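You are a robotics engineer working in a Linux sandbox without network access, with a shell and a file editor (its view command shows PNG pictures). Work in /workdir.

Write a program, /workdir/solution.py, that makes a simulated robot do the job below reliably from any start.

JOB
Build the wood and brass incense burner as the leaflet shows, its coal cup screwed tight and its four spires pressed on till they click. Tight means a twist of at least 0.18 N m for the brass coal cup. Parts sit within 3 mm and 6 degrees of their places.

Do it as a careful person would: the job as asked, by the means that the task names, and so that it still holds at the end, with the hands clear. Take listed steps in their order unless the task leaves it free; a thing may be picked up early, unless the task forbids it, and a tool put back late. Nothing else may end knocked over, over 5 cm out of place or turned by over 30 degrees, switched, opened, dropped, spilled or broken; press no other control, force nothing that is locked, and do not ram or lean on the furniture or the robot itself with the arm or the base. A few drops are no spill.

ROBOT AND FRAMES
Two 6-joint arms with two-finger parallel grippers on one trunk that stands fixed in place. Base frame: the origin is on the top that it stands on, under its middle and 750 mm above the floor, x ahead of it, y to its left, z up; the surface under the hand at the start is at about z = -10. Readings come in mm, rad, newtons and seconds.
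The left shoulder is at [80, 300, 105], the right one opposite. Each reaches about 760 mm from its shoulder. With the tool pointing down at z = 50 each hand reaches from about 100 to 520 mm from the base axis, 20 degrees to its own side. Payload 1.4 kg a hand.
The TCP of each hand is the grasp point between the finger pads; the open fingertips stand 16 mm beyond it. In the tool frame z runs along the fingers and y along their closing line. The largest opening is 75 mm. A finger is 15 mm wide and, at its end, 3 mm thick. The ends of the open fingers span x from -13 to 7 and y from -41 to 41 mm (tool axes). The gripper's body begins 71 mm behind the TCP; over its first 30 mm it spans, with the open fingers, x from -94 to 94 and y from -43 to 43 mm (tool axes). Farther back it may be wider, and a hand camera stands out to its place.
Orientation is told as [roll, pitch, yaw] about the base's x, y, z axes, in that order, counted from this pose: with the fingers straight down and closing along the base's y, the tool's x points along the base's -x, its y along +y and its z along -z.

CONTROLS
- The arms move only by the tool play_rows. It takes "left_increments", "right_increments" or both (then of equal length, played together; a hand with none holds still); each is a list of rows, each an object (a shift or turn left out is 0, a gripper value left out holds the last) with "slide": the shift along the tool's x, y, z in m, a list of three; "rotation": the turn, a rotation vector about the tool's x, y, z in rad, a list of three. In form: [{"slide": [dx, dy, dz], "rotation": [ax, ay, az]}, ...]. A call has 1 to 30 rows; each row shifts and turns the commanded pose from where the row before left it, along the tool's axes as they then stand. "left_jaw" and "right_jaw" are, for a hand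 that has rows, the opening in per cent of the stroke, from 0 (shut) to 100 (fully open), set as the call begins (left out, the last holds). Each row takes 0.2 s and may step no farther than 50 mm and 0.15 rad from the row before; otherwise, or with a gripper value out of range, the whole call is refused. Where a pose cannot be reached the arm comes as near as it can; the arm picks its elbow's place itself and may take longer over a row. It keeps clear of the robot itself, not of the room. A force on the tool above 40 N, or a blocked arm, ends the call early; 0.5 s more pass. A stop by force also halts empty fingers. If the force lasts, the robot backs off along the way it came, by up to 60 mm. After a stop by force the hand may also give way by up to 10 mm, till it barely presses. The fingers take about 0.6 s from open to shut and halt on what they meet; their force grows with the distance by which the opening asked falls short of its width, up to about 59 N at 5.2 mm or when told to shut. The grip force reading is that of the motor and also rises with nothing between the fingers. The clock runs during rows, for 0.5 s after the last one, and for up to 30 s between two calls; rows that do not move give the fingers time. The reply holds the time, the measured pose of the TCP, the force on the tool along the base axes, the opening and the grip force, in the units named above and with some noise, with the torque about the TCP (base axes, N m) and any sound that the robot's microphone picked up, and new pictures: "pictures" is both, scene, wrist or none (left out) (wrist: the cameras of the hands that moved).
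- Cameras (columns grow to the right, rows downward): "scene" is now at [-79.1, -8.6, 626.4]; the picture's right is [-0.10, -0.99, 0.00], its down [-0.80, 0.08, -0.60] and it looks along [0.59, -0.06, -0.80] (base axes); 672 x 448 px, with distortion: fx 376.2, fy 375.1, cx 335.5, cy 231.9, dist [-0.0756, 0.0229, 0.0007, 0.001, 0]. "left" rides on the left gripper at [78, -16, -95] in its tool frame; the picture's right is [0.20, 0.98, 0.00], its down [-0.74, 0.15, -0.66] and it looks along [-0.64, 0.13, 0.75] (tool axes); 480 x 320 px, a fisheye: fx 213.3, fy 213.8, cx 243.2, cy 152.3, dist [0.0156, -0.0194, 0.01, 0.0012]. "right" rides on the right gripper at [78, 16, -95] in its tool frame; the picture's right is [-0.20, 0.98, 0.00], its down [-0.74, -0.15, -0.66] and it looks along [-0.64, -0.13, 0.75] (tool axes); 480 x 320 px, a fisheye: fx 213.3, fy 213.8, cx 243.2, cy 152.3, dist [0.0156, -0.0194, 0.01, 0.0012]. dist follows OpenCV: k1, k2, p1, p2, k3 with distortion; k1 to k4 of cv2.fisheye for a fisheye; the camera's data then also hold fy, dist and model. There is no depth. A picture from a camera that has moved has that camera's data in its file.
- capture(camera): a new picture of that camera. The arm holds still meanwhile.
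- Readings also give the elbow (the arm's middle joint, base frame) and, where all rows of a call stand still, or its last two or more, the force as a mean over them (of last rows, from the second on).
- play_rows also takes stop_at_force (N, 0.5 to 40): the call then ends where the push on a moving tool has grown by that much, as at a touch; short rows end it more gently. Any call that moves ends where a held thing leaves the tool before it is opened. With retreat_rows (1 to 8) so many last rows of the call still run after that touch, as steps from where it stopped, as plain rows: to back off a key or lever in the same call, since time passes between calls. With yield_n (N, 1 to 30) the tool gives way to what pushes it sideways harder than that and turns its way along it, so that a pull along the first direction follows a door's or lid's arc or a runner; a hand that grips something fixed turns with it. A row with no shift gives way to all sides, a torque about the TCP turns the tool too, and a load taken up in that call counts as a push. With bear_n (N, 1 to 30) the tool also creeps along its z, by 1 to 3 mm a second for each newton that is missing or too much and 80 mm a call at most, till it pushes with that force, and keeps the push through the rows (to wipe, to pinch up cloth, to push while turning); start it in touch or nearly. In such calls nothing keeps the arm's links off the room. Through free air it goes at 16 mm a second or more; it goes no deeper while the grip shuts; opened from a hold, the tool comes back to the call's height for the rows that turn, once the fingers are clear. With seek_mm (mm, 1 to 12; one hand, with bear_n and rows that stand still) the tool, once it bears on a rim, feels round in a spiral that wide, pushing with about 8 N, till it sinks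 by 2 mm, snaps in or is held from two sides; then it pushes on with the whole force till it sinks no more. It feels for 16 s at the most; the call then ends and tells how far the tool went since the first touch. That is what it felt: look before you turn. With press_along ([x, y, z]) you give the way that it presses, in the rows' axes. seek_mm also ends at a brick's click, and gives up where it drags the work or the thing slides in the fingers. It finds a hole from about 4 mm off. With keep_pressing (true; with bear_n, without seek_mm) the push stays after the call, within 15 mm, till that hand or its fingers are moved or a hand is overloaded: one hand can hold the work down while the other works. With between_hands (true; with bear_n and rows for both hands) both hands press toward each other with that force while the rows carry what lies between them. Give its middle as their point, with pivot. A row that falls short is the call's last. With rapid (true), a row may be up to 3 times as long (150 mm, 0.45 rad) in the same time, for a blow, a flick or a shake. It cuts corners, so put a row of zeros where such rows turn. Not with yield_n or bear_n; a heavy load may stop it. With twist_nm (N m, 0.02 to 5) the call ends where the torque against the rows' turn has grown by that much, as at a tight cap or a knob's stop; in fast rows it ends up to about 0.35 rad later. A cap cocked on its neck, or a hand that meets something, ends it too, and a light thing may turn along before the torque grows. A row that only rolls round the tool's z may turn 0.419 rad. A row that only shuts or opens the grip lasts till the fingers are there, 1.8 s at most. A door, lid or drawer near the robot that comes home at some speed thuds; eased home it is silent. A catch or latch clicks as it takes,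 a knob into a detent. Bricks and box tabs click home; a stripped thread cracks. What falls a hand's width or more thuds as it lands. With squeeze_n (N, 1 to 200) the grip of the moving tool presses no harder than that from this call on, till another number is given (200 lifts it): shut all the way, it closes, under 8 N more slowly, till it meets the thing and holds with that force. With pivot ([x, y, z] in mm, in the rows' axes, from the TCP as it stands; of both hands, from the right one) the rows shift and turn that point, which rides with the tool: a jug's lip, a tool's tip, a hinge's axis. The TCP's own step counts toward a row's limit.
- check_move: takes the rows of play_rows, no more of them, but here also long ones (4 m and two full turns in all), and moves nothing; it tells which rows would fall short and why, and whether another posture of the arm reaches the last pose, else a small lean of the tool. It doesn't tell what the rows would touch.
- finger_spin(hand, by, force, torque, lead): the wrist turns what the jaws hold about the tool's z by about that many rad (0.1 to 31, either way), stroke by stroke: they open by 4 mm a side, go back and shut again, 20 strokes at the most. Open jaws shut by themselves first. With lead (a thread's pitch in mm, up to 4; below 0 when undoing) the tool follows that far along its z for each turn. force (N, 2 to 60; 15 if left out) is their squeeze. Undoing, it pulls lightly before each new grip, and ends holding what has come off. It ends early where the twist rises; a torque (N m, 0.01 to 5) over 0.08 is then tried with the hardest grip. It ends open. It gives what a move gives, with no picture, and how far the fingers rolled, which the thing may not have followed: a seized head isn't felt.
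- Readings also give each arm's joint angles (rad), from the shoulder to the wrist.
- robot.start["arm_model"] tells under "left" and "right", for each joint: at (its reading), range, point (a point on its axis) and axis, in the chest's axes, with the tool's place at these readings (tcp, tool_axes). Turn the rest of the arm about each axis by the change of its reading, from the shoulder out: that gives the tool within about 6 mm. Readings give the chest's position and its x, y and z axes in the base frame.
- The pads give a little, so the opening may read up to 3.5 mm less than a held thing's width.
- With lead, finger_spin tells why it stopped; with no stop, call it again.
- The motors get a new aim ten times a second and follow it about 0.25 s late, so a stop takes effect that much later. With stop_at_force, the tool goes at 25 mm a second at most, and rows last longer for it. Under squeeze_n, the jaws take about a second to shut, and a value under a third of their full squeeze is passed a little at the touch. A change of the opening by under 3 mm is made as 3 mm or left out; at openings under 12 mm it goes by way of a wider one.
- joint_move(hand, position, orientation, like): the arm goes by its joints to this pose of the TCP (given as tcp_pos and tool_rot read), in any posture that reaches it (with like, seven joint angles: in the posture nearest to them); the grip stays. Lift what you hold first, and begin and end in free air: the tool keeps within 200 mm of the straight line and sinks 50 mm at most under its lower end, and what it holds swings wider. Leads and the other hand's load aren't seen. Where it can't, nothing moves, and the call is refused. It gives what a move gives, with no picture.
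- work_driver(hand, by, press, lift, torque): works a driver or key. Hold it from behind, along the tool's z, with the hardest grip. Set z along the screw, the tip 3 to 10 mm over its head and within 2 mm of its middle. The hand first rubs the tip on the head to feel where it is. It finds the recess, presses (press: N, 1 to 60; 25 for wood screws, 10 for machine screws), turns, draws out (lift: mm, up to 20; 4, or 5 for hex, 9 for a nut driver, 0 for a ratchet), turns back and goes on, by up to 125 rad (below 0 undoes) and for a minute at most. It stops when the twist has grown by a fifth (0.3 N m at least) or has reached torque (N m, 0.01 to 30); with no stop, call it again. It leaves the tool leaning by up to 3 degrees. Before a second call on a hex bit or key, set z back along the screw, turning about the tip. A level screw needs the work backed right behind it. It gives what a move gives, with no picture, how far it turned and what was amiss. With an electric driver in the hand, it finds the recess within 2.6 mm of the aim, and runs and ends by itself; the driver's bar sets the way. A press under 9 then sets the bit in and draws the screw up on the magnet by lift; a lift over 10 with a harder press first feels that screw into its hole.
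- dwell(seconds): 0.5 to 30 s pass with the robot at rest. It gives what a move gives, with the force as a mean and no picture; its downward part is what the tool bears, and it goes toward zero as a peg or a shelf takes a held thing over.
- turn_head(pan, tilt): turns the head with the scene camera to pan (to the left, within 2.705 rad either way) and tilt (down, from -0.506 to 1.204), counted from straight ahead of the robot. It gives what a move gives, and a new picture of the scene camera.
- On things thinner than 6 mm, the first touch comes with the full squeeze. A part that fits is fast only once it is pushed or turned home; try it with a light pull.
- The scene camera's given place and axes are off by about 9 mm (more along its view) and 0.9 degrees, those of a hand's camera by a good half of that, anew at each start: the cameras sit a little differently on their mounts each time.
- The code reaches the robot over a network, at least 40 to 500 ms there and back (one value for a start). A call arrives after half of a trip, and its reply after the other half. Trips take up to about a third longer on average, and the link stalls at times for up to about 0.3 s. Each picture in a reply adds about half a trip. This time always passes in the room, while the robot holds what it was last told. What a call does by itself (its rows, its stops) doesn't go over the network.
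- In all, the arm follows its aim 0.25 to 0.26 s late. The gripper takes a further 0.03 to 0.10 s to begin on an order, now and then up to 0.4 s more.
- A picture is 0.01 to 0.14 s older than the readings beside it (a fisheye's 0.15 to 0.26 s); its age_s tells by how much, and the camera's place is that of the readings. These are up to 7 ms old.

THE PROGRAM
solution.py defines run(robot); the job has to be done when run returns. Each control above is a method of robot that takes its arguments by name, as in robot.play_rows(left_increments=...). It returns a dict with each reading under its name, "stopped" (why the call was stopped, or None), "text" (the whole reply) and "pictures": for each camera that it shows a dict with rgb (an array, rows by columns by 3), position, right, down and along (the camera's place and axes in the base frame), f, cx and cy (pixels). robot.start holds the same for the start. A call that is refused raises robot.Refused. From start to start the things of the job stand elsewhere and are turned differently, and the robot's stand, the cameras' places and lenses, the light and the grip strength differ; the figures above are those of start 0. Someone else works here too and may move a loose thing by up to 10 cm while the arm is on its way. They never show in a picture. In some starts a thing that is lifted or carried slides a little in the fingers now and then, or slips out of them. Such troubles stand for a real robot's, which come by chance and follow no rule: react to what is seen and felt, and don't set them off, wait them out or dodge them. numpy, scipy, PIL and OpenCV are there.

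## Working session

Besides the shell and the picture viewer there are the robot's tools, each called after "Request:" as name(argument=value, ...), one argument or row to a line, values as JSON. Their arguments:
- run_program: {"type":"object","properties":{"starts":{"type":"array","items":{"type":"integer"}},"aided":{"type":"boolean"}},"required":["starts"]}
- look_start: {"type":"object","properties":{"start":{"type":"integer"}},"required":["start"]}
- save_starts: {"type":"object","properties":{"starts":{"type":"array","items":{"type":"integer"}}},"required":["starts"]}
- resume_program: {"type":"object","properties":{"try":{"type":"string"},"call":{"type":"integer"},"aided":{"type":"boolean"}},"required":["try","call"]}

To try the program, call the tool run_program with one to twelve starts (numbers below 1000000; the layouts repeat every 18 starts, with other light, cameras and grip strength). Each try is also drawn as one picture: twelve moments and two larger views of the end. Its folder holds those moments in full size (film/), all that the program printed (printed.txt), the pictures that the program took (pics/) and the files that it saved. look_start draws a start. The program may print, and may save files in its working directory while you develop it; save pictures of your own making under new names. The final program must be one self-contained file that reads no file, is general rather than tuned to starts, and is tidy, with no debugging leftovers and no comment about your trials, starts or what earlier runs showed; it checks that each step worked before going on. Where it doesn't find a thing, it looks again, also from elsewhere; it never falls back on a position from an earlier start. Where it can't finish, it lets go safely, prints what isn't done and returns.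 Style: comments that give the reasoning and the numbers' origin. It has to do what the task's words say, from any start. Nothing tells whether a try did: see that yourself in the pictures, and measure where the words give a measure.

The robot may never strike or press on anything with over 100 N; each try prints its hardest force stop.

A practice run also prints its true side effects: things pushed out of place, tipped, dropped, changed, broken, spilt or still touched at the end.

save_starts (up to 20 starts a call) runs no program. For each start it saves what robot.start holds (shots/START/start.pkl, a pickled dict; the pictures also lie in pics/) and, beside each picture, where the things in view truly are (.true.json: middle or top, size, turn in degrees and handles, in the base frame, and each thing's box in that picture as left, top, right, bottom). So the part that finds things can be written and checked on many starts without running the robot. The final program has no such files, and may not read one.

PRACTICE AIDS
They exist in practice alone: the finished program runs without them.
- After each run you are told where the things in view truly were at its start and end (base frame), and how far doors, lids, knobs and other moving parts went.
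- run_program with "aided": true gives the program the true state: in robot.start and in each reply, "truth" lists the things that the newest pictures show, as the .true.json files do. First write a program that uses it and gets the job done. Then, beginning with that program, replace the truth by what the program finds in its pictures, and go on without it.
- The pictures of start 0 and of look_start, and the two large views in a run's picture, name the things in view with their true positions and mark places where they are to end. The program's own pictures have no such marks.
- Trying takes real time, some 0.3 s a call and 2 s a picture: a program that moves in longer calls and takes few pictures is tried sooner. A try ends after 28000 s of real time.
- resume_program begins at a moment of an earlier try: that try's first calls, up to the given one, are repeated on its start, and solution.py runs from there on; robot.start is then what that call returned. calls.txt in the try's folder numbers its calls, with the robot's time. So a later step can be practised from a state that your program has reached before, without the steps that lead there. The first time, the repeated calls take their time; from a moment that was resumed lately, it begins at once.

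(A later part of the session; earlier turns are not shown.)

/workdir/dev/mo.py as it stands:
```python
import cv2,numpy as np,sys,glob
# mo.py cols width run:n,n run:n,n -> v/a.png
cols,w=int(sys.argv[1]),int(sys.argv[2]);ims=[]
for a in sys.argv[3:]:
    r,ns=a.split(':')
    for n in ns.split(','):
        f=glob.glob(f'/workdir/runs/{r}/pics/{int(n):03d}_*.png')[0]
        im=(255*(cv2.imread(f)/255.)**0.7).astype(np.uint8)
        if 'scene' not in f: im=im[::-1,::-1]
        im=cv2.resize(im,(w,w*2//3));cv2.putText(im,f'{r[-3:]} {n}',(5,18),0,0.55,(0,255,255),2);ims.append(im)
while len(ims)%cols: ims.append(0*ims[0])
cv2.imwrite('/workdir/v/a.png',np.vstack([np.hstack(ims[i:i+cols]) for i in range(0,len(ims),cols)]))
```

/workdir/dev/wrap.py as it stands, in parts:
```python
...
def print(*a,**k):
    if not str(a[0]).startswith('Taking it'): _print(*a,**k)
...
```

```bash
cd /workdir && cat src/e_arm.py src/g_hand.py src/j_plan.py
```

```text
# --------------------------------------------------------------------------------------
# The arms: their kinematics, and the calls that move them.
# --------------------------------------------------------------------------------------

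# From robot.start["arm_model"]: each joint's axis, its angle at zero, and the next link.
JOINTS = [(Z, 0, (20, 0, 0)), (Y, 0, (0, 0, 264)), (Y, -np.pi / 2, (245, 0, 60)),
          (Y, -np.pi / 2, (0, 0, -74)), (X, 0, (0, 0, 0)), (Z, 0, (-44, 0, -166.3))]
# The joints' ranges. The elbow is straight at 0.24, where the arm would lose its way.
LOWEST = np.array([-2.58, -1.535, 0.42, -1.535, -1.535, -2.059])
HIGHEST = np.array([2.58, 2.059, 3.054, 1.535, 1.535, 2.059])
# N mm for each radian that a joint is held off its command, as pressing on the table shows.
STIFFNESS = np.array([78, 78, 78, 10, 10, 10]) * 1e3
ROW_UNITS = np.repeat([1000, 1], 3)


def room(postures):
    """How far postures are from the nearest end of a joint."""
    return np.minimum(postures - LOWEST, HIGHEST - postures).min(-1)


class Mishap(Exception):
    """A step did not go as it should, and has to be taken up anew."""


class Failure(Exception):
    """The job cannot be finished."""


class Arm:
    """One arm in the terms of its motors' readings."""

    def __init__(self, link, name, side):
        self.link, self.name, self.side = link, name, side
        self.base = np.array([60.0, 300.0 * side, 105.0])
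        self.hear(link.reply)
        self.command = self.read  # rows add up on the commanded pose, which no reading tells
        self.adrift = True  # so it is only roughly known at first, and after a stop
        self.balked = []  # the postures in which it has stopped short

    def hear(self, reply):
        axes = Rotation.from_euler('xyz', reply[self.name + '_tool_rot']).as_matrix() @ DOWN
        self.read = pose(reply[self.name + '_tcp_pos'], axes)
        self.load = np.r_[reply[self.name + '_wrist_force'],
                          1e3 * np.array(reply[self.name + '_wrist_torque'])]
        self.opening = reply[self.name + '_grip_width']

    def chain(self, angles):
        """The poses of the six links, each at its joint, and of the tool."""
        angles = np.asarray(angles, float)
        place, axes, frames = self.base, np.eye(3), []
        for number, (axis, zero, link) in enumerate(JOINTS):
            axes = axes @ turn(axis, angles[..., number] + zero)
            frames.append(pose(place, axes))
            place = place + axes @ np.array(link, float)
        return frames + [pose(place, axes @ DOWN)]

    def solve(self, tool):
        """The joint angles, elbow up. Out of reach, the elbow comes out straight."""
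        axes = tool[..., :3, :3] @ DOWN
        wrist = tool[..., :3, 3] - axes @ np.array(JOINTS[5][2]) - self.base
        first = bearing(wrist)
        rest = turn(Z, -first) @ axes
        pitch = np.arctan2(rest[..., 0, 2], rest[..., 2, 2])
        out = norm(wrist[..., :2]) - JOINTS[0][2][0] - JOINTS[3][2][2] * np.sin(pitch)
        high = wrist[..., 2] - JOINTS[3][2][2] * np.cos(pitch)
        upper, fore = norm(JOINTS[1][2]), norm(JOINTS[2][2])
        bend = np.arccos(np.clip((out ** 2 + high ** 2 - upper ** 2 - fore ** 2)
                                 / (2 * upper * fore), -1, 1))
        shoulder = np.arctan2(out, high) - np.arctan2(fore * np.sin(bend),
                                                      upper + fore * np.cos(bend))
        elbow = bend + np.arcsin(JOINTS[2][2][2] / fore)
        return np.stack([first, shoulder, elbow, pitch + np.pi - shoulder - elbow,
                         -np.arcsin(np.clip(rest[..., 1, 2], -1, 1)),
                         np.arctan2(rest[..., 1, 0], rest[..., 1, 1])], -1)

    def jacobian(self, angles):
        """The tool's shift and turn along the base axes (rows) for each joint (columns)."""
        *links, tool = self.chain(angles)
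        axes = np.array([link[:3, joint[0]] for link, joint in zip(links, JOINTS)])
        return np.c_[np.cross(axes, tool[:3, 3] - np.array(links)[:, :3, 3]), axes].T

    def lag(self):
        return self.solve(self.command) - self.solve(self.read)

    def give(self, point=(0, 0, 0), angles=None):
        """The joints' lag (rows) for each force and torque that a point of the tool exerts."""
        angles = self.solve(self.read) if angles is None else angles
        shift = adjoint(pose(-self.chain(angles)[-1][:3, :3] @ point))
        return (shift @ self.jacobian(angles) / STIFFNESS).T

    def recall(self):
        """After a call that ended early, the load tells where the command has been left."""
        self.command = self.chain(self.solve(self.read) - self.give() @ self.load)[-1]
        self.adrift = True

    def anchor(self):
        """In free air, a joint_move to the commanded pose makes sure of it again. That control
        falls short near the joints' ends."""
        if room(self.solve(self.command)) > 0.15:
            angles = Rotation.from_matrix(self.command[:3, :3] @ DOWN).as_euler('xyz')
            with contextlib.suppress(Mishap):
                self.link.call('joint_move', hand=self.name, position=self.command[:3, 3].tolist(),
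                               orientation=angles.tolist(),
                               like=self.link.reply[self.name + '_joint angles'])
                self.adrift = False

    def play(self, poses=(), opening=None, still=0, **options):
        """Command these poses, one a row. Returns why the arm stopped short, or None."""
        poses = [*poses] + [self.command, *poses][-1:] * still
        if opening is not None:
            options[self.name + '_jaw'] = float(np.clip(opening / 0.75, 0, 100))
        for first in range(0, len(poses), 30):
            rows = options[self.name + '_increments'] = []
            command = self.command
            for aim in poses[first:first + 30]:
                # The robot takes four decimals; the next row makes up for the rounding.
                step = (motion(command, aim) / ROW_UNITS).round(4)
                rows.append({'slide': step[:3].tolist(), 'rotation': step[3:].tolist()})
                command = nudged(command, step * ROW_UNITS)
            reply = self.link.call('play_rows', **options)
            self.command = command
            trouble = reply['stopped'] or next(
                (reply[key] for key in reply if 'out of reach' in key), None)
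            if trouble:
                self.balked.append(self.solve(self.read))
                self.recall()
                if 'now the measured one' in trouble:
                    self.command, self.adrift = self.read, False
                return str(trouble)
        return None

    def move(self, poses=(), **options):
        trouble = self.play(poses, **options)
        if trouble:
            raise Mishap(f'the {self.name} arm stopped: {trouble}')

    def line(self, posture, step, angle):
        """Poses along a straight way from the commanded pose, at most a step and an angle apart."""
        end = self.chain(np.clip(posture, LOWEST - 0.1 * np.eye(6)[2], HIGHEST))[-1]
        way = motion(self.command, end)
        count = int(max(norm(way[:3]) / step, norm(way[3:]) / angle)) + 1
        return [between(self.command, end, (i + 1) / count) for i in range(count)]

    def sweep(self, postures, step=40, angle=0.13):
        """Poses through joint postures, easing off at each so that the soft arm does not swing."""
        poses, start = [], self.solve(self.command)
        for end in postures:
            for count in itertools.count(1):
                shares = (1 - np.cos(np.linspace(0, np.pi, count + 1))) / 2
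                way = self.chain(start + shares[:, None] * (end - start))[-1]
                steps = inverse(way[:-1]) @ way[1:]
                if (norm(steps[:, :3, 3]).max() < step
                        and norm(rotvec(steps[:, :3, :3])).max() < angle):
                    break
            poses, start = poses + list(way[1:]), end
        return poses


# --------------------------------------------------------------------------------------
# The hands, in true poses.
# --------------------------------------------------------------------------------------

# Balls that cover an arm, from its pictures: the link (6 is the tool), the place, the radius.
ARM_BALLS = ([(1, (0, y, z), 48) for y, z in ((0, 130), (0, 175), (0, 220), (20, 264), (-20, 264))]
             + [(2, (x, 0, 60), 44) for x in (50, 100, 150, 200, 245)]
             + [(3, (0, 0, -74), 42), (3, (55, 0, -65), 44), (6, (-44, 0, -125), 40)]
             + [(6, (x, y, -82), 22) for x in (-78, -55, -33, -10) for y in (-22, 0, 22)])
# The robot's own fixed parts, fitted to where check_move draws the line: the camera's pole,
# and the arms' shoulders on their plates.
FIXTURES = ([Body(FINGER, [(0, 0), (53, 0), (53, 58), (34, 62), (34, 102), (20, 110), (20, 250),
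                           (0, 250)]),
             Body(FINGER, [(0, 0), (60, 0), (60, 450), (0, 450)], at=(-45, 0, 250))]
            + [Body(FINGER, [(0, 0), (55, 0), (68, 25), (68, 60), (55, 95), (25, 120), (0, 120)],
                    at=(60, y, 60)) for y in (300, -300)]
            + [Body(FINGER, [(0, 0), (39, 0), (39, 66), (0, 66)], True, (60, y + aside, 0))
               for y in (300, -300) for aside in (-66, 0, 66)])
PARKED = np.array([0, -0.7, 1.8, 0.4, 0, 0])  # reared up, out of the scene camera's view


@functools.lru_cache(None)
def finger_balls(opening):
    """Rows of x, y, z and radius for balls that fill both fingers."""
    sections, balls = np.array(FINGER_SECTIONS)[::-1], []
    for z in (14, 8, 1, -7, -17, -29, -43, -59):
        rear, front, inner, outer = (np.interp(z, sections[:, 0], column)
                                     for column in sections.T[1:])
        radius = (outer - inner) / 2 + 0.5
        count = int((front - rear) / max(2 * radius, 6)) + 1
        balls += [(x, side * (opening + inner + outer) / 2, z, radius) for side in (1, -1)
                  for x in np.linspace(rear + radius, front - radius, count)]
    roots = [(x, side * (opening / 2 + 20), -63, 10) for x in (-86, 0) for side in (1, -1)]
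    return np.array(balls + roots)


class Hand(Arm):
    """An arm with its gripper and its camera, moved by where they are believed to be."""

    def __init__(self, link, belief, name, side):
        super().__init__(link, name, side)
        self.linkage = Linkage(belief, self)
        self.tool = Frame(belief, self.linkage, pose(), variances(2, 0.7))
        mount = inverse(self.read) @ View(link.reply['pictures'][name]).given
        self.camera = Frame(belief, self.tool, mount, variances([3.5, 3.5, 7], 0.4))
        root = np.array([0, 0, -95])  # where the camera's bracket leaves the gripper
        self.cover = ARM_BALLS + [(6, root + share * (apply(mount, -12 * UP) - root), radius)
                                  for share, radius in ((0.3, 14), (0.6, 14), (1, 21))]
        self.calibrated = False  # whether the camera has yet seen where the fingers are
        self.held = self.origin = None  # the thing in it, and where that was taken from

    def parked(self):
        return norm(self.solve(self.command) - PARKED) < 0.15

    def holds(self, thing):
        """Whether the opening suits a thing; the pads give by up to 3.5 mm."""
        return -5 < self.opening - thing.kind.span(thing.sees(self.tool)) < 3

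    def posture(self, tools):
        """The joint readings that put the tool at these true poses."""
        ends = inverse(self.linkage.parent.pose) @ tools @ inverse(self.tool.local)
        angles = self.solve(shifted(ends, self.base))
        return angles - self.linkage.bend(angles)

    def balls(self, postures, opening=None, skin=None):
        """Middles and radii of balls that cover the arm, and if asked its fingers and load."""
        stand = self.linkage.parent.pose @ pose(-self.base)
        links = [stand @ link for link in self.chain(postures + self.linkage.bend(postures))]
        links[6] = links[6] @ self.tool.local
        middles = [apply(links[link], [place]) for link, place, _ in self.cover]
        radii = [radius for *_, radius in self.cover]
        if opening is not None:
            middles.append(apply(links[6], finger_balls(round(opening))[:, :3]))
            radii += list(finger_balls(round(opening))[:, 3])
        if skin is not None:
            middles.append(apply(links[6], skin))
            radii += [3] * len(skin)
        return np.concatenate(middles, -2), np.array(radii)

    def leeway(self, postures, opening):
        """How much nearer to its own body the robot would let the arm come, to 8 mm."""
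        links = self.chain(postures)
        balls = [ball for ball in self.cover if ball[0] > 1]
        tips = finger_balls(round(opening))
        middles = np.concatenate([apply(links[6], tips[:, :3])]
                                 + [apply(links[link], [place]) for link, place, _ in balls], -2)
        # The balls round the forearm are generous.
        radii = np.r_[tips[:, 3], [radius - 12 * (link < 6) for link, _, radius in balls]]
        gaps = np.min([body.distance(middles) for body in FIXTURES], 0) - radii
        camera = apply(inverse(links[1]) @ links[6], balls[-1][1])  # as seen from the upper arm
        return np.minimum(gaps.min(-1), norm(np.minimum(camera, [np.inf, np.inf, 0])) - 52) - 5

    def nudge(self, tool, step=8, ease=0, **options):
        """Move the command by as much as the tool is off a pose, and ease a share of any
        sideways push."""
        angles = (self.solve(self.command) + self.posture(tool) - self.solve(self.read)
                  - ease * self.give(self.tip())[:, :2] @ self.push()[:2])
        self.move(self.line(angles, step, 0.1), **options)

    def tip(self):
        """The held thing's lower end, or else the fingertips, in the tool's frame."""
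        return self.held.local[:3, 3] if self.held else 8 * UP

    def slip(self, shifts, degrees):
        """The covariance of the held thing's moving between the pads, by the tool's axes."""
        return restated(variances(shifts, degrees), inverse(self.held.local) @ pose(8 * UP))

    def burden(self):
        """The joints' lag under the weight of the held thing."""
        if not self.held:
            return 0
        kind = self.held.kind
        return self.give(apply(self.held.local, kind.body.middle))[:, Z] * kind.weight

    def push(self):
        """The force and torque that the tip exerts.

        The joints' lag tells this better than the force reading. Friction blurs it by 0.3
        degrees and the command by 0.7 mm, so the likeliest push is taken, not the exact one."""
        give = self.give(self.tip())
        likely = np.diag([4.0, 4, 15, 100, 100, 300]) ** 2
        blur = inverse(self.jacobian(self.solve(self.read)))[:, :3] * (3 if self.adrift else 0.7)
        spread = give @ likely @ give.T + blur @ blur.T + np.eye(6) * (0.3 * DEG) ** 2
        push = likely @ give.T @ inverse(spread) @ (self.lag() - self.burden())
        # A joint at its stop hides its share, but the upward reading is never 5 N too high.
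        push[Z] = min(push[Z], 5 - self.load[Z])
        return push

    def reach(self, tool, point, within=(0.6, 0.6, 1)):
        """Bring a point of the tool to its place, though the joints stick and slip."""
        for _ in range(8):
            miss = apply(tool, point) - apply(self.tool.pose, point)
            if -self.push()[Z] > 2.5 and -4 < miss[Z] < 0:  # it drags on something: stay above that
                tool = shifted(tool, (0.7 - miss[Z]) * UP)
                self.exert(tool, point, 0)
            elif norm(miss / within) < 1:
                break
            elif norm(self.push()[:3]) > 7:
                self.balked.append(self.solve(self.read))
                raise Mishap(f'the {self.name} hand met something on its way')
            else:
                self.nudge(tool)

    def exert(self, tool, point, force):
        """Take a pose in which a point of the tool presses down with a force.

        A command that merely went deeper would make the soft wrist push sideways too."""
        angles = self.posture(tool)
        self.move(self.line(angles - force * self.give(point, angles)[:, Z], 5, 0.13))


# --------------------------------------------------------------------------------------
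# Planning: which hand takes a thing how, so that it can also put it where it is to go.
# Costs are about 1 for an awkward but sound choice, and infinite for an impossible one.
# --------------------------------------------------------------------------------------

def wide(kind, hold):
    """The opening in which a hand comes to a thing and leaves it."""
    return min(kind.span(hold) + (12 if kind is SPIRE else 18), 75)


def backed(tools, distance):
    """Tools drawn back, half along the fingers and half upward: the grasp stays in view."""
    return shifted(tools, distance * unit(UP - tools[..., :3, 2]))


def awkwardness(world, hand, stages, thing, opening=75, caution=1):
    """The cost of each of some alternatives, given the tool's poses (stages x alternatives).

    A plan is made with caution, so that it still holds when things are seen better."""
    postures = hand.posture(np.array(stages))
    # The joints' true stops lie 0.035 rad beyond the ends that the robot keeps its readings to.
    spare = np.minimum(room(postures), room(postures + hand.linkage.bend(postures)) + 0.02).min(0)
    costs = np.full(len(spare), np.inf)
    able = spare > 0.01 + 0.03 * caution
    if able.any():
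        postures = postures[:, able]
        gap = world.clearance(hand, postures, opening, [thing]).min(0)
        stretch = np.maximum(1 - postures[0, :, 2], 0)  # a straight arm is soft and inexact
        balks = sum(2 * np.exp(-norm(postures - other).min(0) / 0.3) for other in hand.balked)
        costs[able] = (3 * np.exp(-spare[able] / 0.07) + postures[0, :, 4:] ** 2 @ [0.4, 0.08]
                       + np.where(gap > 1.5 * caution - 0.5, 6 * np.exp(-gap / 4), np.inf)
                       + stretch + caution * balks)
    # After setbacks chance has a say, so that the same failing choice is not made for ever.
    return costs + 0.3 * caution * min(world.setbacks, 4) * world.dice.random(len(costs))


def grips(kind, frame, cramped):
    """The ways to hold a thing that rests in a pose: its own pose (which end counts as its
    top), the grip, the tool's poses that give that grip, and its cost."""
    ends = [frame, frame @ kind.reversal] if kind in (PILLAR, SPINDLE) else [frame]
    for end in ends:
        if lean(end) < 20 * DEG:
            for hold, cost in kind.grips:
                yield end, hold, spun(end, kind.spins) @ hold, cost
        elif lean(end) < 150 * DEG and not kind.body.square:
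            # Where room is short, the hand may lean aside, or take a spire by base and tip.
            skews = range(0, 360, 90 if cramped and kind is SPIRE else 180)
            rolls = np.array([0, 13, -13] if cramped else [0]) * DEG
            for skew, tilt, roll in itertools.product(skews, range(-52, 53, 13), rolls):
                endwise = skew % 180 > 0
                point = kind.body.middle if endwise else UP * kind.hold
                # The fingertips, 16 mm past the TCP and 11 wide, stay 1.5 mm over the table.
                height = apply(kind.resting(lean(end) / DEG, 0), point)[2] - 1.5
                height -= 5.5 * abs(np.sin(tilt * DEG)) + (kind.width / 2 + 3) * abs(roll)
                depth = max(kind.depth, 16 - height / np.cos(tilt * DEG))
                axes = turn(Z, bearing(end[:3, 2]) + skew * DEG) @ turn(X, roll)
                tool = grip(apply(end, point), depth, tilt, axes)
                if depth < 14:
                    cost = (tilt / 40) ** 2 + 2 * endwise + 8 * abs(roll)
                    yield end, inverse(end) @ tool, tool[None], cost


def takings(world, hand, thing, hold, tools, caution=1):
    stages = [tools, backed(tools, 20), backed(tools, 50), shifted(tools, 25 * UP)]
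    return awkwardness(world, hand, stages, thing, wide(thing.kind, hold), caution)


class Goal:
    """Seats on a base, in every spin, of which any will do for a kind of thing."""

    def __init__(self, kind, base, seats):
        self.base, self.travel = base, kind.travel if isinstance(base, Thing) else 5
        self.seats = np.concatenate([spun(seat, kind.spins) for seat in seats])


def puttings(world, hand, thing, hold, goal, caution=1):
    """The cost of putting a thing, held in some grip, into each seat of a goal."""
    seats = goal.base.pose @ goal.seats
    tools = seats @ hold
    above = shifted(tools, (goal.travel + 12) * UP)
    stages = [tools, backed(tools, 20), backed(tools, 45), above]
    costs = awkwardness(world, hand, stages, thing, wide(thing.kind, hold), caution)
    if goal.base is not world.table and thing.kind.span(hold) != thing.kind.width:
        costs[:] = np.inf  # a pad covers its hole
    if np.isfinite(costs).any():  # the hand's camera should see where the thing goes in
        mouths = seats[:, :3, 3] + (goal.travel + 3) * UP
        sight = np.linspace(mouths, (above @ hand.camera.local)[:, :3, 3], 20)[2:14]
        costs += 0.7 * (world.gaps(sight, [thing]).min(0) < 4)
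        if thing.kind in (CUP, SPIRE) and goal.base is not world.table:
            # Pressing sets the command some 25 mm nearer to the shoulder than the hand is.
            cramped = hand.leeway(hand.posture(tools), thing.kind.width) < 25
            if thing.kind is CUP:  # it needs that room all along a stroke, and a long stroke
                stroke = costs < costs.min() + 1.5
                costs, cramped = costs + 6 / stroke.sum(), cramped[stroke].any()
            costs += 2 * cramped
    return costs


Way = collections.namedtuple('Way', 'cost thing hand end tool goal', defaults=[np.inf] + [None] * 5)


def cheapest(ways):
    return min(ways, key=lambda way: way.cost, default=Way())


def ways_to_take(world, thing, frame, cramped=False):
    """All ways to take a thing from a pose, the best first."""
    ways, choices = [], grips(thing.kind, frame, cramped)
    for hand, (end, hold, tools, cost) in itertools.product(world.hands, choices):
        costs = cost + takings(world, hand, thing, hold, tools)
        if np.isfinite(costs.min()):
            ways.append(Way(costs.min(), thing, hand, end, tools[costs.argmin()]))
    return sorted(ways, key=lambda way: way.cost)


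def best_way(world, ways, goal):
    """Of some ways to take a thing, the best for bringing it straight to a goal."""
    best = Way()
    for way in ways:
        if way.cost < best.cost:
            costs = puttings(world, way.hand, way.thing, inverse(way.end) @ way.tool, goal)
            best = cheapest([best, way._replace(cost=way.cost + costs.min(), goal=goal)])
    return best


def direct_way(world, thing, goal):
    return best_way(world, ways_to_take(world, thing, thing.pose), goal)


def free_spots(world, thing):
    """Poses in which a thing can rest on the table between the arms, the best places first."""
    kind = thing.kind
    places = np.array([[x, y, 0] for x in range(200, 461, 35) for y in range(-175, 176, 35)])
    disc = np.vstack([ring(share * kind.body.extent, 0, 0, 8) for share in (0.2, 0.6, 1)])
    free = world.gaps(apply(world.table.pose, places[:, None] + disc), [thing]).min(1)
    for _ in range(4):
        best = (np.minimum(free, 45) - norm(places - [290, 0, 0]) / 20).argmax()
        if free[best] < 15:
            break
        place = places[best]
        free[norm(places - place) < 90] = -np.inf
        if kind in (PILLAR, SPIRE):  # these stand too unsteadily
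            yield from (pose(place + kind.radius * UP, turn(Z, SPINS[::3]) @ turn(Y, np.pi / 2))
                        @ pose(-kind.body.middle))
        else:
            yield from pose(place, turn(Z, SPINS[:6 if kind.body.square else 1:2]))


def any_way(world, things, goal):
    """The best way for one of some things to a goal, or to a spot from which it can go on."""
    best = cheapest(direct_way(world, thing, goal) for thing in things)
    detour = 3.0  # setting down and taking up again is worth avoiding
    for thing in things:
        ways = ways_to_take(world, thing, thing.pose, True) if best.cost > detour + 2.5 else []
        best = cheapest([best, best_way(world, ways, goal)])
        for spot in free_spots(world, thing):
            if not ways or best.cost < ways[0].cost + detour + 2.5:
                break
            first = best_way(world, ways[:20], Goal(thing.kind, world.table, [spot]))
            if first.cost + detour < best.cost:
                second = best_way(world, ways_to_take(world, thing, world.table.pose @ spot), goal)
                best = cheapest([best, first._replace(cost=first.cost + detour + second.cost)])
        if best.hand:
            break
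    return best


def plan(world, things, goal):
    """If there is no way, go nearer to the robot's body: it keeps clear of that by itself."""
    for need in (0, 6, 12):
        world.daring = need + 2 * min(world.setbacks, 4)
        way = any_way(world, things, goal)
        if way.hand:
            break
    return way


def space(world, thing, shifts):
    """How far a thing would be from all else after each of some shifts."""
    skins = apply(thing.pose, thing.kind.skin) + shifts[:, None]
    family = [other for other in world.things if other.rides_on(thing)]
    return np.min([world.gaps(skins, family)] + [body.distance(skins) for body in FIXTURES], (0, 2))


def way_to_set_out(world, foot):
    """The shortest clear shift of the foot after which all spires can be pressed on, if it needs
    one. By its kinematics an arm can press from 150 to 600 mm from its shoulder; 15 mm are
    allowed for its errors."""
    pins = apply(foot.pose, np.array(SEATS[SPIRE][1])[:, :3, 3])

    def margins(shifts):
        spans = np.array([norm((pins + shifts[:, None] - hand.base)[..., :2])
                          for hand in world.hands])
        return np.minimum(spans - 150, 600 - spans).max(0).min(1) - 15

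    here, aheads = np.zeros((1, 3)), turn(Z, SPINS)[..., X]
    if margins(here)[0] < 0:
        least = min(space(world, foot, here)[0] - 1, 12)
        for distance in range(10, 101, 10):
            aheads = aheads[space(world, foot, distance * aheads) > least]
            for shift in distance * aheads[margins(distance * aheads) > 10]:
                way = direct_way(world, foot, Goal(FOOT, world.table, [shifted(foot.local, shift)]))
                if way.hand:
                    return way
    return Way()


def way_to_shove(world, thing):
    """The best stroke of the shut fingertips, from one pose of the tool to an end, that pushes
    a hemmed-in thing some 45 mm towards the open."""
    skin, ways = apply(thing.pose, thing.kind.skin), []
    under = np.r_[thing.middle[:2], world.table.pose[2, 3]]
    for ahead in turn(Z, SPINS)[..., X]:
        gaps = space(world, thing, np.outer([0, 15, 30, 45], ahead))
        if gaps.min() < min(gaps[0], 0) - 4:  # it may graze along a wall, but not run into it
            continue
        gain = min(gaps[-1], 30) / 8 + ahead @ unit([300, 0, 0] - under)
        behind = 12 - ((skin - under) @ ahead).min()
        stroke = (behind + 35) * ahead
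        for hand, tilt in itertools.product(world.hands, (-40, -20, 0, 20, 40)):
            start = under - behind * ahead + (3 + 5.5 * abs(np.sin(tilt * DEG))) * UP
            tools = grip(start, 16, tilt, turn(Z, SPINS[::2]))
            stages = [tools, backed(tools, 50), shifted(tools, stroke / 2), shifted(tools, stroke)]
            costs = awkwardness(world, hand, stages, thing, 0) + (tilt / 40) ** 2 - gain
            if np.isfinite(costs.min()):
                tool = tools[costs.argmin()]
                ways.append(Way(costs.min(), thing, hand, shifted(tool, stroke), tool))
    return cheapest(ways)
```

```bash
cd /workdir && cat dev/wrap.py; ls runs/088_start311/pics | grep png | tr '\n' ' ' | sed 's/.png//g' | cut -c1-3000
```

```text
def wrap(angle, period=2 * np.pi):
    return (angle + period / 2) % period - period / 2


def swing(a, b):
    """The shortest turn that takes the direction a to b, as a rotation vector."""
    axis = np.cross(a, b)
    return unit(axis) * np.arctan2(norm(axis), np.dot(a, b))


# ---------------- development wrapper
import pickle,traceback,os,sys,time
np.set_printoptions(precision=1,suppress=True,linewidth=250)
NAMES={'incense burner foot':(FOOT,75.3),'turned pillar':(PILLAR,43),'red middle spindle':(SPINDLE,32),'incense burner head':(HEAD,28.2),'pierced brass dome':(DOME,25),'brass coal cup':(CUP,27),'brass corner spire':(SPIRE,16.5),'pillar holder':(HOLDER,10),'leaflet':(LEAFLET,132.5),'tin of brass polish':(TIN,14)}
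def truepose(t): return pose(t['centre'],turn(Z,t['yaw']*DEG)@turn(Y,t['tilt']*DEG))@pose([0,0,-NAMES[t['name']][1]])
class D: n=0;t=0;pic=None;np_=0;job=None;im=None;line='';depth=0;rec=[]
def flush():
    if D.im is not None:
        os.makedirs('ov',exist_ok=True);im=np.ascontiguousarray(D.im[::-1,::-1]) if D.fish else D.im
        cv2.imwrite(f'ov_{D.np_:03d}.jpg',im,[1,88]);D.im=None
    if D.line: print(D.line,file=open('log.txt','a'));D.line=''
def say(*a):
    flush();print(f'{D.n} {D.t:.0f}s',*[' '.join(str(round(x,2) if isinstance(x,float) else x).split()) for x in a],file=open('log.txt','a'))
D.T={};D.mis=0
def watch(T):
    T=T['things'] if isinstance(T,dict) else T;o=[]
    for t in T:
        if t['name'] not in NAMES: continue
        c=np.array(t['centre']);L=D.T.setdefault(t['name'],[]);k=NAMES[t['name']][0]
        if D.job and any(h.held and h.held.kind is k and norm(h.held.middle-c)<30 for h in D.job.hands): continue
        sq=k in(FOOT,HEAD,HOLDER,LEAFLET)
        if not any(norm(c-u['centre'])<3 and abs(t['tilt']-u['tilt'])<3 and(not sq or abs(t['yaw']-u['yaw'])<4) for u in(L if k in(PILLAR,SPIRE) else L[-1:])):
            if L and D.n>16: o.append(f"{k.name.split()[-1][:4]}({c[0]:.0f},{c[1]:.0f},{c[2]:.0f} y{t['yaw']:.0f} t{t['tilt']})")
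            L.append(t)
    if o: say('TRUE',*o)
class Spy:
    def __init__(s,robot): s.r=robot;s.start=robot.start;s.Refused=robot.Refused;D.rec.append(('start',{},robot.start))
    def __getattr__(s,name):
        def f(**kw):
            r=getattr(s.r,name)(**kw);D.n+=1;D.t=r.get('time_s',D.t);D.rec.append((name,kw,r))
            odd={k:r[k] for k in r if r[k] is not None and('reach' in k or 'sound' in k or k=='stopped' or k not in s.start and 'mean' not in k and 'allow' not in k and k not in('taken','truth','stops so far'))}
            if odd: say('  !!',odd)
            if r.get('truth'): watch(r['truth']);D.last=r['truth']
            for cam,p in r.get('pictures',{}).items():
                flush();D.np_+=1;D.fish=cam!='scene';D.line=f'{D.n} {D.t:.0f}s   pic{D.np_} {cam[0]}:'
                D.im=cv2.resize((255*(p['rgb'][...,::-1]/255.)**.7).astype(np.uint8),None,fx=2,fy=2,interpolation=cv2.INTER_CUBIC)
            return r
        return f
def hook(cls,name,before=None,after=None):
    if not hasattr(cls,name): return
    old=getattr(cls,name)
    def new(*a,**k):
        c=before(*a,**k) if before else None
        r=old(*a,**k)
        if after: after(c,r,*a,**k)
        return r
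    setattr(cls,name,new)
def nm(t): return t.kind.name.split()[-1][:5]+(str(D.job.all(t.kind).index(t)) if t.kind in(PILLAR,SPIRE) else '')
def a_see(c,r,w,view,cam,th,*a,**k):
    F=cam.sees(th);o=Outline(view,[(th.kind.shape,F)]+w.scene(cam,[th]));q=o.quality(F) if o.plain.sum() else 0
    D.fits[-1].update(result=r,end=F);m=th.kind.body.middle;d=apply(F,m)-apply(c[0],m);al=d@unit(apply(F,m))
    if r is not None: D.line+=f" {nm(th)}{'+' if r else '?' if r is None else '-'}{q*100:.0f}"+(f"({np.sqrt(max(0,d@d-al*al)):.1f},{al:.1f})" if r else '')
    if D.im is not None:
        for p in o.project(F)[0]:
            x,y=np.round(p*2+.5).astype(int);D.im[y,x]=(0,255,0) if r else (255,0,255)
D.fits=[]
def b_see(w,view,cam,th,*a,**k):
    sh={id(k.shape):i for i,k in enumerate(KINDS)};sh.update({id(fingers(h.opening)):float(h.opening) for h in w.hands})
    D.fits.append(dict(pic=D.np_,n=D.n,kind=KINDS.index(th.kind),held=any(h.held is th for h in w.hands),start=cam.sees(th),spread=w.belief.spread(cam,th),slack=w.belief.slopes(cam,th)@w.belief.slack(w.belief.chain(cam,th)-view.confirmed)@w.belief.slopes(cam,th).T,table=th.parent is w.table,fitted=th.fitted,
        scene=[(sh.get(id(s)) if id(s) in sh else (s.bodies[0].middles,s.bodies[0].radii),f) for s,f in w.scene(cam,[th])]))
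    D.loos=False;return cam.sees(th),
hook(World,'see',b_see,a_see)
hook(Frame,'loosen',lambda *a:setattr(D,'loos',True))
def stat(h,seat=None):
    p=h.push();s=f'push {p[:3]} tz {p[5]:.0f} {h.load[5]:.0f} F {-h.load[:3]} w {h.opening}'
    if seat is not None: m=motion(seat,h.held.pose if h.held else h.tool.pose@inverse(D.hold));s=f'off {m[:3]} {m[3:]/DEG} '+s
    return s
D.seat=None;D.hold=pose()
hook(Hand,'nudge',None,lambda c,r,h,*a,**k:D.seat is not None and say('    n',stat(h,D.seat)))
hook(Hand,'exert',None,lambda c,r,h,*a,**k:D.seat is not None and say('    x',a[2:],stat(h,D.seat)))
hook(Hand,'reach',lambda *a,**k:D.n,lambda c,r,h,tool,point=(0,0,8),*a,**k:say('   reach',D.n-c,apply(tool,point)-apply(h.tool.pose,point),'push',h.push()[:3]))
def sd(w,a,b): return np.sqrt(w.belief.spread(a,b).diagonal())/np.r_[1,1,1,DEG,DEG,DEG]
def b_lower(w,h,goal,seat,*a,**k): D.seat=goal.base.pose@seat;say('  lower',stat(h,D.seat),'sd',sd(w,goal.base,h.held))
hook(Job,'lower',b_lower,lambda c,r,w,h,*a,**k:say('  lowered',r,stat(h,D.seat)))
hook(Job,'let_go',lambda *a,**k:setattr(D,'seat',None))
D.scr=False
hook(Job,'screw',lambda *a:(setattr(D,'seat',None),setattr(D,'scr',True)))
hook(Job,'let_go',lambda *a:setattr(D,'scr',False))
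hook(Hand,'exert',None,lambda c,r,h,t,p,f:D.scr and print(f'{f:.0f}:{h.load[5]:.0f},{-h.push()[5]:.0f}',end=' ' if f else '\n',file=open('screw.txt','a')))
hook(Job,'press',lambda w,h,t,s:(setattr(D,'seat',t.pose),setattr(D,'hold',s)))
hook(Job,'grasp',None,lambda c,r,w,h,t,*a,**k:say('  grasp',h.name,nm(t),'tilt',180-lean(t.local)/DEG,stat(h)))
hook(Job,'sits',None,lambda c,r,w,t,b,s,*a,**k:t.parent is b and norm((inverse(s)@b.sees(t))[:2,3])<20 and say('  sits',nm(t),r,(inverse(s)@b.sees(t))[:3,3],float(lean(b.sees(t))/DEG)))
def b_ch(w,h,*a):
    return D.str
def a_ch(c,r,w,h,*a):
    if c: o=inverse(c[1])@c[0].sees(h.held);say('  upright?',o[:3,3],float(lean(o)/DEG),'sd',sd(w,c[0],h.held),'push',h.push()[:3],'true',[(t['centre'][2],t['tilt']) for t in D.last if 'pillar' in t['name'] and norm(h.held.middle-t['centre'])<25])
D.str=None;D.last=[]
hook(Job,'straighten',lambda w,h,b,s,o:setattr(D,'str',(b,s)),lambda *a:setattr(D,'str',None))
def a_lk(c,r,w,h,things):
    if not c: return
    H=next(x for x in w.hands if x.held);P=H.held;v=unit((P.middle-H.camera.pose[:3,3])*[1,1,0]);A=turn(Z,bearing(v));ax=(P.pose[:3,2]-c[0].pose[:3,2])@A/DEG
    T=[t for t in D.last if 'pillar' in t['name'] and norm(P.middle-t['centre'])<25]
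    say('  lean','h' if h else 's',float(ax[0]),float(ax[1]),float(bearing(v)),P in r,*(T[0]['centre']+[T[0]['tilt']] if T else []))
    if not h: a_ch(c,r,w,H)
hook(World,'look',b_ch,a_lk)
hook(Job,'advance',lambda w,k:(say('ADVANCE',k.name),save(w)))
hook(Job,'disengage',lambda w:(setattr(D,'seat',None),say('DISENGAGE'),save(w,'dis')))
hook(Job,'place',lambda w,h,g:say('  place',h.name,nm(h.held),'table' if g.base is w.table else ''))
hook(Search,'adopt',None,lambda c,r,s,t,f:say('  adopt',nm(t),apply(f,t.kind.body.middle),int(lean(f)/DEG),t.known))
hook(Job,'shove',lambda w,t:say('  !! shove',nm(t),t.middle))
hook(Survey,'hover',lambda w,p,*a:say('  hover',p))
_plan=plan
def plan(w,t,g):
    t0=time.time();r=_plan(w,t,g);say("  plan",r.thing and nm(r.thing),r.hand and r.hand.name,float(r.cost),None if r.goal in(g,None) else r.goal.seats[0,:3,3],time.time()-t0);return r
_mi=Mishap.__init__
def _m(s,*a):
    _mi(s,*a);say('MISHAP',*a);D.mis+=1
    if D.mis==25: raise Failure('dev cap')
_print=print
def print(*a,**k):
    if not str(a[0]).startswith('Taking it'): _print(*a,**k)
Mishap.__init__=_m
KINDS=[k for k,_ in NAMES.values()]
def save(w,at=None):
    fr=w.belief.frames;ix=lambda f:None if f is None else fr.index(f)
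    S=dict(at=at,cov=w.belief.cov,frames=[(ix(f.parent),KINDS.index(f.kind) if isinstance(f,Thing) else None,{k:v for k,v in vars(f).items() if k not in('belief','parent','kind','arm')}) for f in fr],
      setbacks=w.setbacks,daring=w.daring,origins=[h.origin and (ix(h.origin.base),h.origin.seats[:1]) for h in w.hands],hands=[(h.command,h.adrift,ix(h.held)) for h in w.hands],n=D.n)
    pickle.dump(S,open(f'ck_{D.n}.pkl','wb'))
def load(w,path):
    S=pickle.load(open(path,'rb'));fr=w.belief.frames
    for f,(p,k,v) in zip(fr,S['frames']): f.parent=None if p is None else fr[p];vars(f).update(v)
    w.belief.cov=S['cov'];w.setbacks=S['setbacks'];D.n=S['n']
    for h,(c,l,t) in zip(w.hands,S['hands']): h.command,h.adrift,h.held=c,l,None if t is None else fr[t]
    w.daring=S.get('daring',0)
    for h,o in zip(w.hands,S.get('origins',[None]*2)):
        if h.held: h.origin=Goal(h.held.kind,fr[o[0]],o[1]) if o else Goal(h.held.kind,w.table,[pose()])
    return S['at']
def run(robot):
    now=robot.start;CK='/workdir/runs/CK';t0=time.process_time()
    if now['time_s']>0: robot.start=pickle.load(open(os.path.dirname(CK)+'/start.pkl','rb'))
    pickle.dump(robot.start,open('start.pkl','wb'))
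    w=D.job=Job(Spy(robot));w.reply=now
    try:
        for h in w.hands: h.hear(now)
        if now['time_s']>0:
            w.take_stock=lambda:None
            if load(w,CK)=='dis':
                with contextlib.suppress(Mishap): w.disengage()
        try: w.build();print('BUILT')
        except Failure as e: print('FAILURE',e);say('FAILURE',e)
        w.withdraw()
    except Exception as e:
        say(traceback.format_exc());print(traceback.format_exc()[-500:])
    say('END cpu',time.process_time()-t0);pickle.dump(D.rec,open('rec.pkl','wb')) if D.mis else 0;pickle.dump(D.fits,open('fits.pkl','wb'))
    for h in w.hands: say(h.name,h.linkage.errors/DEG,motion(pose(h.base),h.linkage.parent.local)[:3],h.tool.local[:3,3])
_wso=way_to_set_out
def way_to_set_out(w,f):
    r=_wso(w,f)
    if r.hand: say('  !! set out',r.hand.name,float(r.cost),f.middle,(r.goal.seats[0]-f.local)[:2,3]);save(w)
    return r
000_left 000_right 000_scene 009_scene 010_scene 011_scene 012_scene 016_scene 017_scene 018_left 025_scene 026_scene 027_right 028_scene 035_left 037_left 040_left 044_left 048_left 049_scene 053_left 085_left 086_left 093_right 095_right 097_right 1002_scene 1003_scene 1005_right 1010_left 1015_right 1020_left 1023_left 1026_left 102_right 1032_right 1034_right 1042_left 1046_right 1048_right 1051_right 1057_left 1058_left 1059_scene 1065_right 1067_right 106_right 1070_scene 1071_scene 1072_scene 1073_scene 1074_scene 1075_scene 1078_scene 1079_scene 107_scene 1082_scene 1083_scene 1088_scene 1089_scene 1092_scene 1093_scene 1095_right 1100_left 1106_right 1111_left 1113_left 1116_left 111_right 1122_right 1124_right 1130_left 1134_right 1138_right 1142_right 1148_left 127_right 128_scene 131_right 132_right 138_left 140_left 143_left 146_left 150_left 151_scene 154_left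 166_left 167_scene 170_left 171_left 177_right 179_right 181_right 185_right 188_right 189_scene 191_right 199_right 200_scene 203_right 204_right 205_scene 212_left 219_right 221_right 223_right 226_right 231_right 232_scene 234_right 242_right 243_scene 246_right 247_right 250_right 252_right 254_right 258_right 262_right 263_scene 266_right 284_right 291_left 293_left 295_left 299_left 304_left 305_scene 307_left 329_left 343_left 357_left 370_left 384_left 398_left 411_left 425_left 439_left 452_left 468_left 482_left 498_left 501_left 503_left 506_left 509_left 513_left 514_scene 516_left 540_left 546_right 548_right 550_right 562_right 567_left 570_left 572_left 576_left 580_left 581_scene 583_left 602_left 603_scene 606_left 608_left 610_left 620_left 624_left 626_left 628_left 632_left 637_left 638_scene 641_left 662_left 667_right 669_right 671_right 684_right 687_right 689_right 691_right 699_right 703_right 704_scene 707_right 737_right 738_scene 743_right 745_right 747_right 755_right 757_right 759_right 764_right 765_scene 769_right 775_left 778_scene 779_scene 780_scene 781_scene 782_scene 783_scene 786_scene 787_scene 790_scene 791_scene 796_scene 797_scene 800_scene 801_scene 805_left 808_left 815_right 820_left 823_left 826_left 833_right 836_right 841_left 846_right 849_right 852_right 859_left 860_left 861_scene 862_scene 863_left 864_scene 869_right 870_scene 873_right 875_right 876_scene 879_right 884_left 887_scene 888_scene 889_scene 890_scene 891_scene 892_scene 895_scene 896_scene 899_scene 900_scene 905_scene 906_scene 909_scene 910_scene 912_right 917_left 921_left 924_left 928_left 930_left 936_right 939_right 942_right 944_right 947_right 952_right 958_left 959_left 960_scene 961_scene 962_left 963_scene 969_right 970_scene 972_right 973_scene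 975_right 977_right 980_scene 981_scene 982_scene 983_scene 984_scene 985_scene 988_scene 989_scene 992_scene 993_scene 998_scene 999_scene 
```

```bash
cd /workdir && python dev/mo.py 3 480 088_start311:699,703,704,707,737,738,743,747,755,759,764,765
```

```text
(no output)
```

View /workdir/v/a.png

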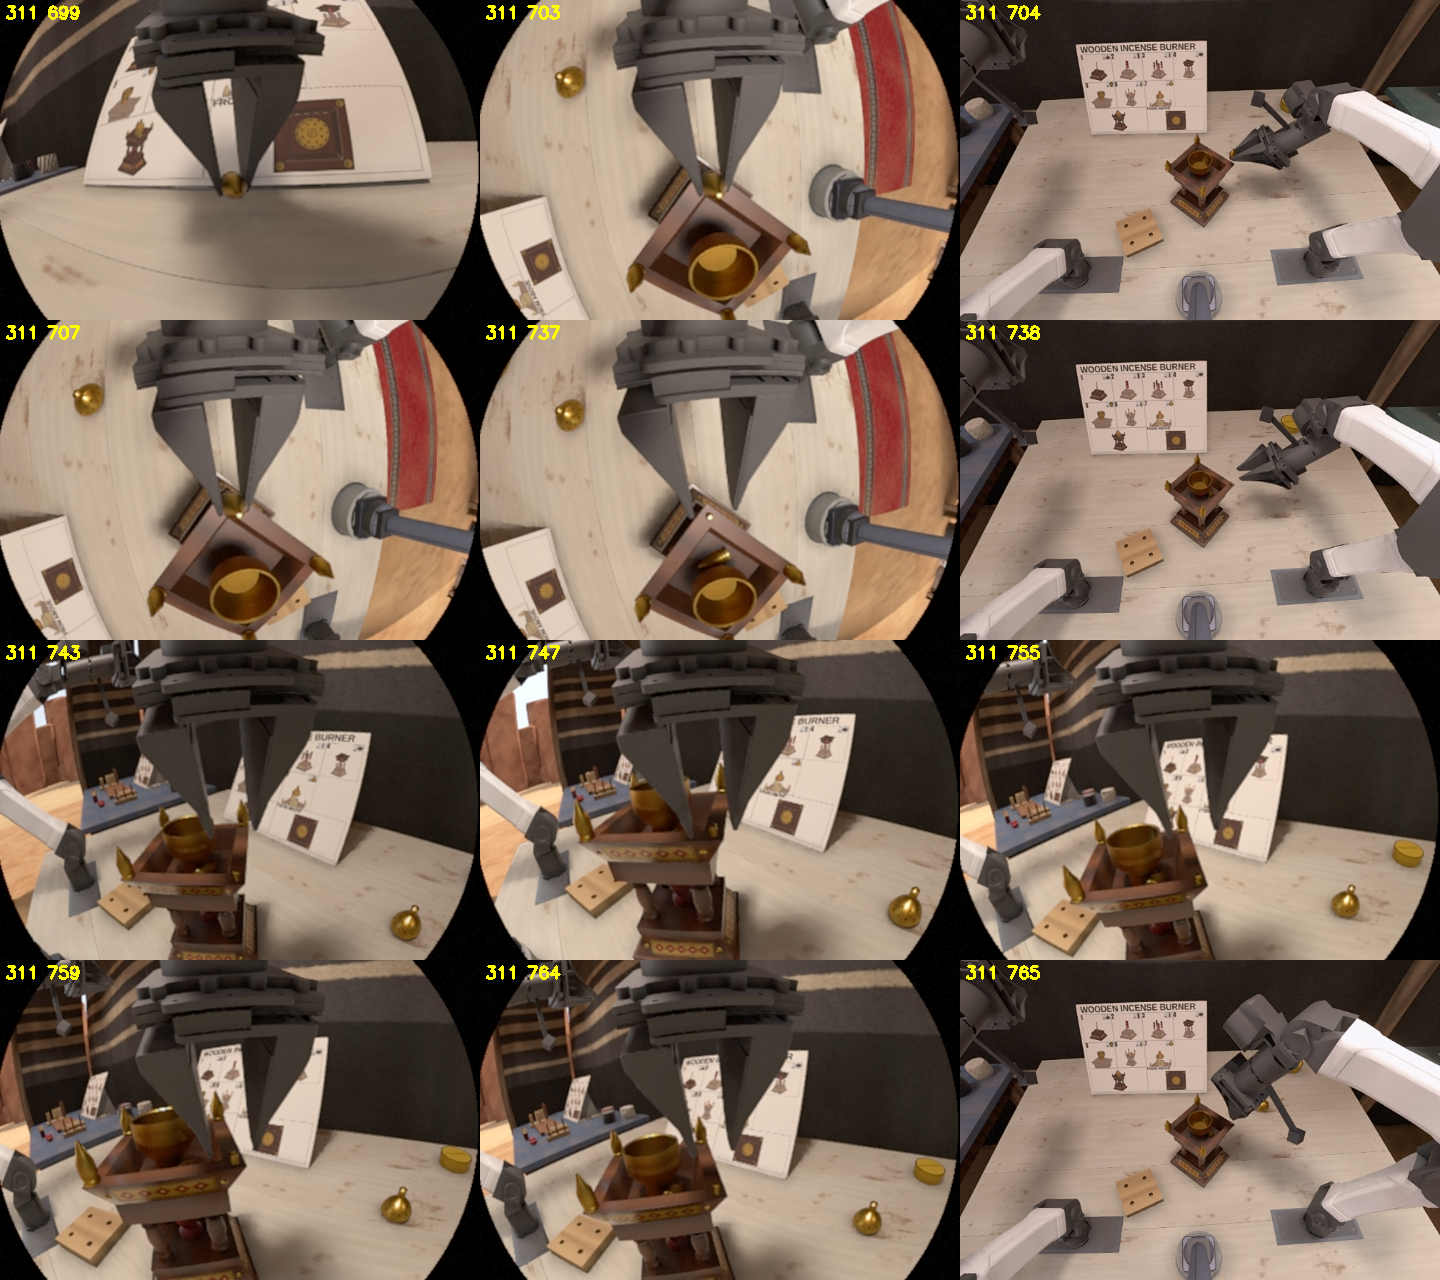

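```bash
cd /workdir && cat > solution.py <<'E'
def run(robot):
    s=robot.start
    print({k:s[k] for k in s if k.startswith('right') or k in('time_s','stopped')})
    for c in ('right','scene'):
        r=robot.capture(camera=c)
        T=r['truth'];T=T['things'] if isinstance(T,dict) else T
        for t in T:
            if 'spire' in t['name'] or 'head' in t['name']: print(c,t['name'],t['centre'],t['yaw'],t['tilt'])
E
cp solution.py /tmp/peek.py
```

```text
(no output)
```

Request:
resume_program(
  try="088_start311",
  call=664,
  aided=true,
)

```text
start 311: the program ran to its end; ended at 1324 s after 2 calls; force stops 0; side effects: mab spire0 is still touched; picture: runs/089_start311/film.png
truly, at the start (base frame, mm): incense burner foot middle [258.0, -16.0, 75.0], turned -129.0 degrees; turned pillar middle [176.0, 188.0, 51.0], turned -66.0 degrees; turned pillar middle [197.0, 140.0, 51.0], turned -66.0 degrees; turned pillar middle [128.0, 166.0, 51.0], turned -66.0 degrees; turned pillar middle [149.0, 119.0, 51.0], turned -66.0 degrees; red middle spindle middle [201.0, 333.0, 31.0], turned 23.0 degrees; incense burner head middle [295.0, -239.0, 27.0], turned 13.0 degrees; pierced brass dome middle [456.0, -235.0, 24.0], turned 36.0 degrees; brass coal cup middle [131.0, -207.0, 26.0], turned 21.0 degrees; brass corner spire middle [484.0, 114.0, 7.0], turned -160.0 degrees; brass corner spire middle [433.0, 121.0, 7.0], turned 14.0 degrees; brass corner spire middle [456.0, 264.0, 7.0], turned -47.0 degrees; leaflet middle [629.0, 157.0, 132.0], turned -91.0 degrees; pillar holder middle [162.0, 153.0, 9.0], turned -66.0 degrees; tin of brass polish middle [663.0, -396.0, 13.0], turned -77.0 degrees
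truly, at the end (base frame, mm): incense burner foot middle [257.0, -14.0, 75.0], turned -131.0 degrees; turned pillar middle [260.0, -56.0, 85.0], turned -117.0 degrees; turned pillar middle [215.0, -17.0, 85.0], turned -177.0 degrees; turned pillar middle [254.0, 28.0, 85.0], turned -86.0 degrees; red middle spindle middle [258.0, -14.0, 85.0], turned -92.0 degrees; incense burner head middle [257.0, -14.0, 145.0], turned 138.0 degrees; pierced brass dome middle [456.0, -235.0, 24.0], turned 36.0 degrees; brass coal cup middle [257.0, -14.0, 166.0], turned 14.0 degrees; brass corner spire middle [261.0, -89.0, 199.0], turned -87.0 degrees; brass corner spire middle [331.0, -10.0, 182.0], turned 128.0 degrees; brass corner spire middle [253.0, 60.0, 182.0], turned 116.0 degrees; brass corner spire middle [183.0, -18.0, 182.0], turned 109.0 degrees; pillar holder middle [162.0, 153.0, 9.0], turned -66.0 degrees
{'stopped': None, 'time_s': 1322.3, 'right_tcp_pos': [264.6, -98.9, 195.0], 'right_tool_rot': [-0.049, 0.887, -1.581], 'right_wrist_force': [-0.9, -0.6, -0.5], 'right_wrist_torque': [-0.01, 0.02, -0.02], 'right_grip_width': 13.9, 'right_grasp_force': 53.7, 'right_joint angles': [0.209, -0.265, 0.0, 2.159, 1.059, 0.698, 1.854], 'right_elbow': [12.0, -310.1, 360.0], "right joints allow a turn about the tool's z of": [0.175, -4.189]}
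right incense burner head [257.0, -14.0, 145.0] 138.0 0
right brass corner spire [261.0, -89.0, 199.0] -87.0 0
right brass corner spire [331.0, -10.0, 182.0] 128.0 0
right brass corner spire [253.0, 60.0, 182.0] 116.0 0
right brass corner spire [183.0, -18.0, 182.0] 109.0 0
scene incense burner head [257.0, -14.0, 145.0] 138.0 0
scene brass corner spire [261.0, -89.0, 199.0] -87.0 0
scene brass corner spire [331.0, -10.0, 182.0] 128.0 0
scene brass corner spire [253.0, 60.0, 182.0] 116.0 0
scene brass corner spire [183.0, -18.0, 182.0] 109.0 0
```

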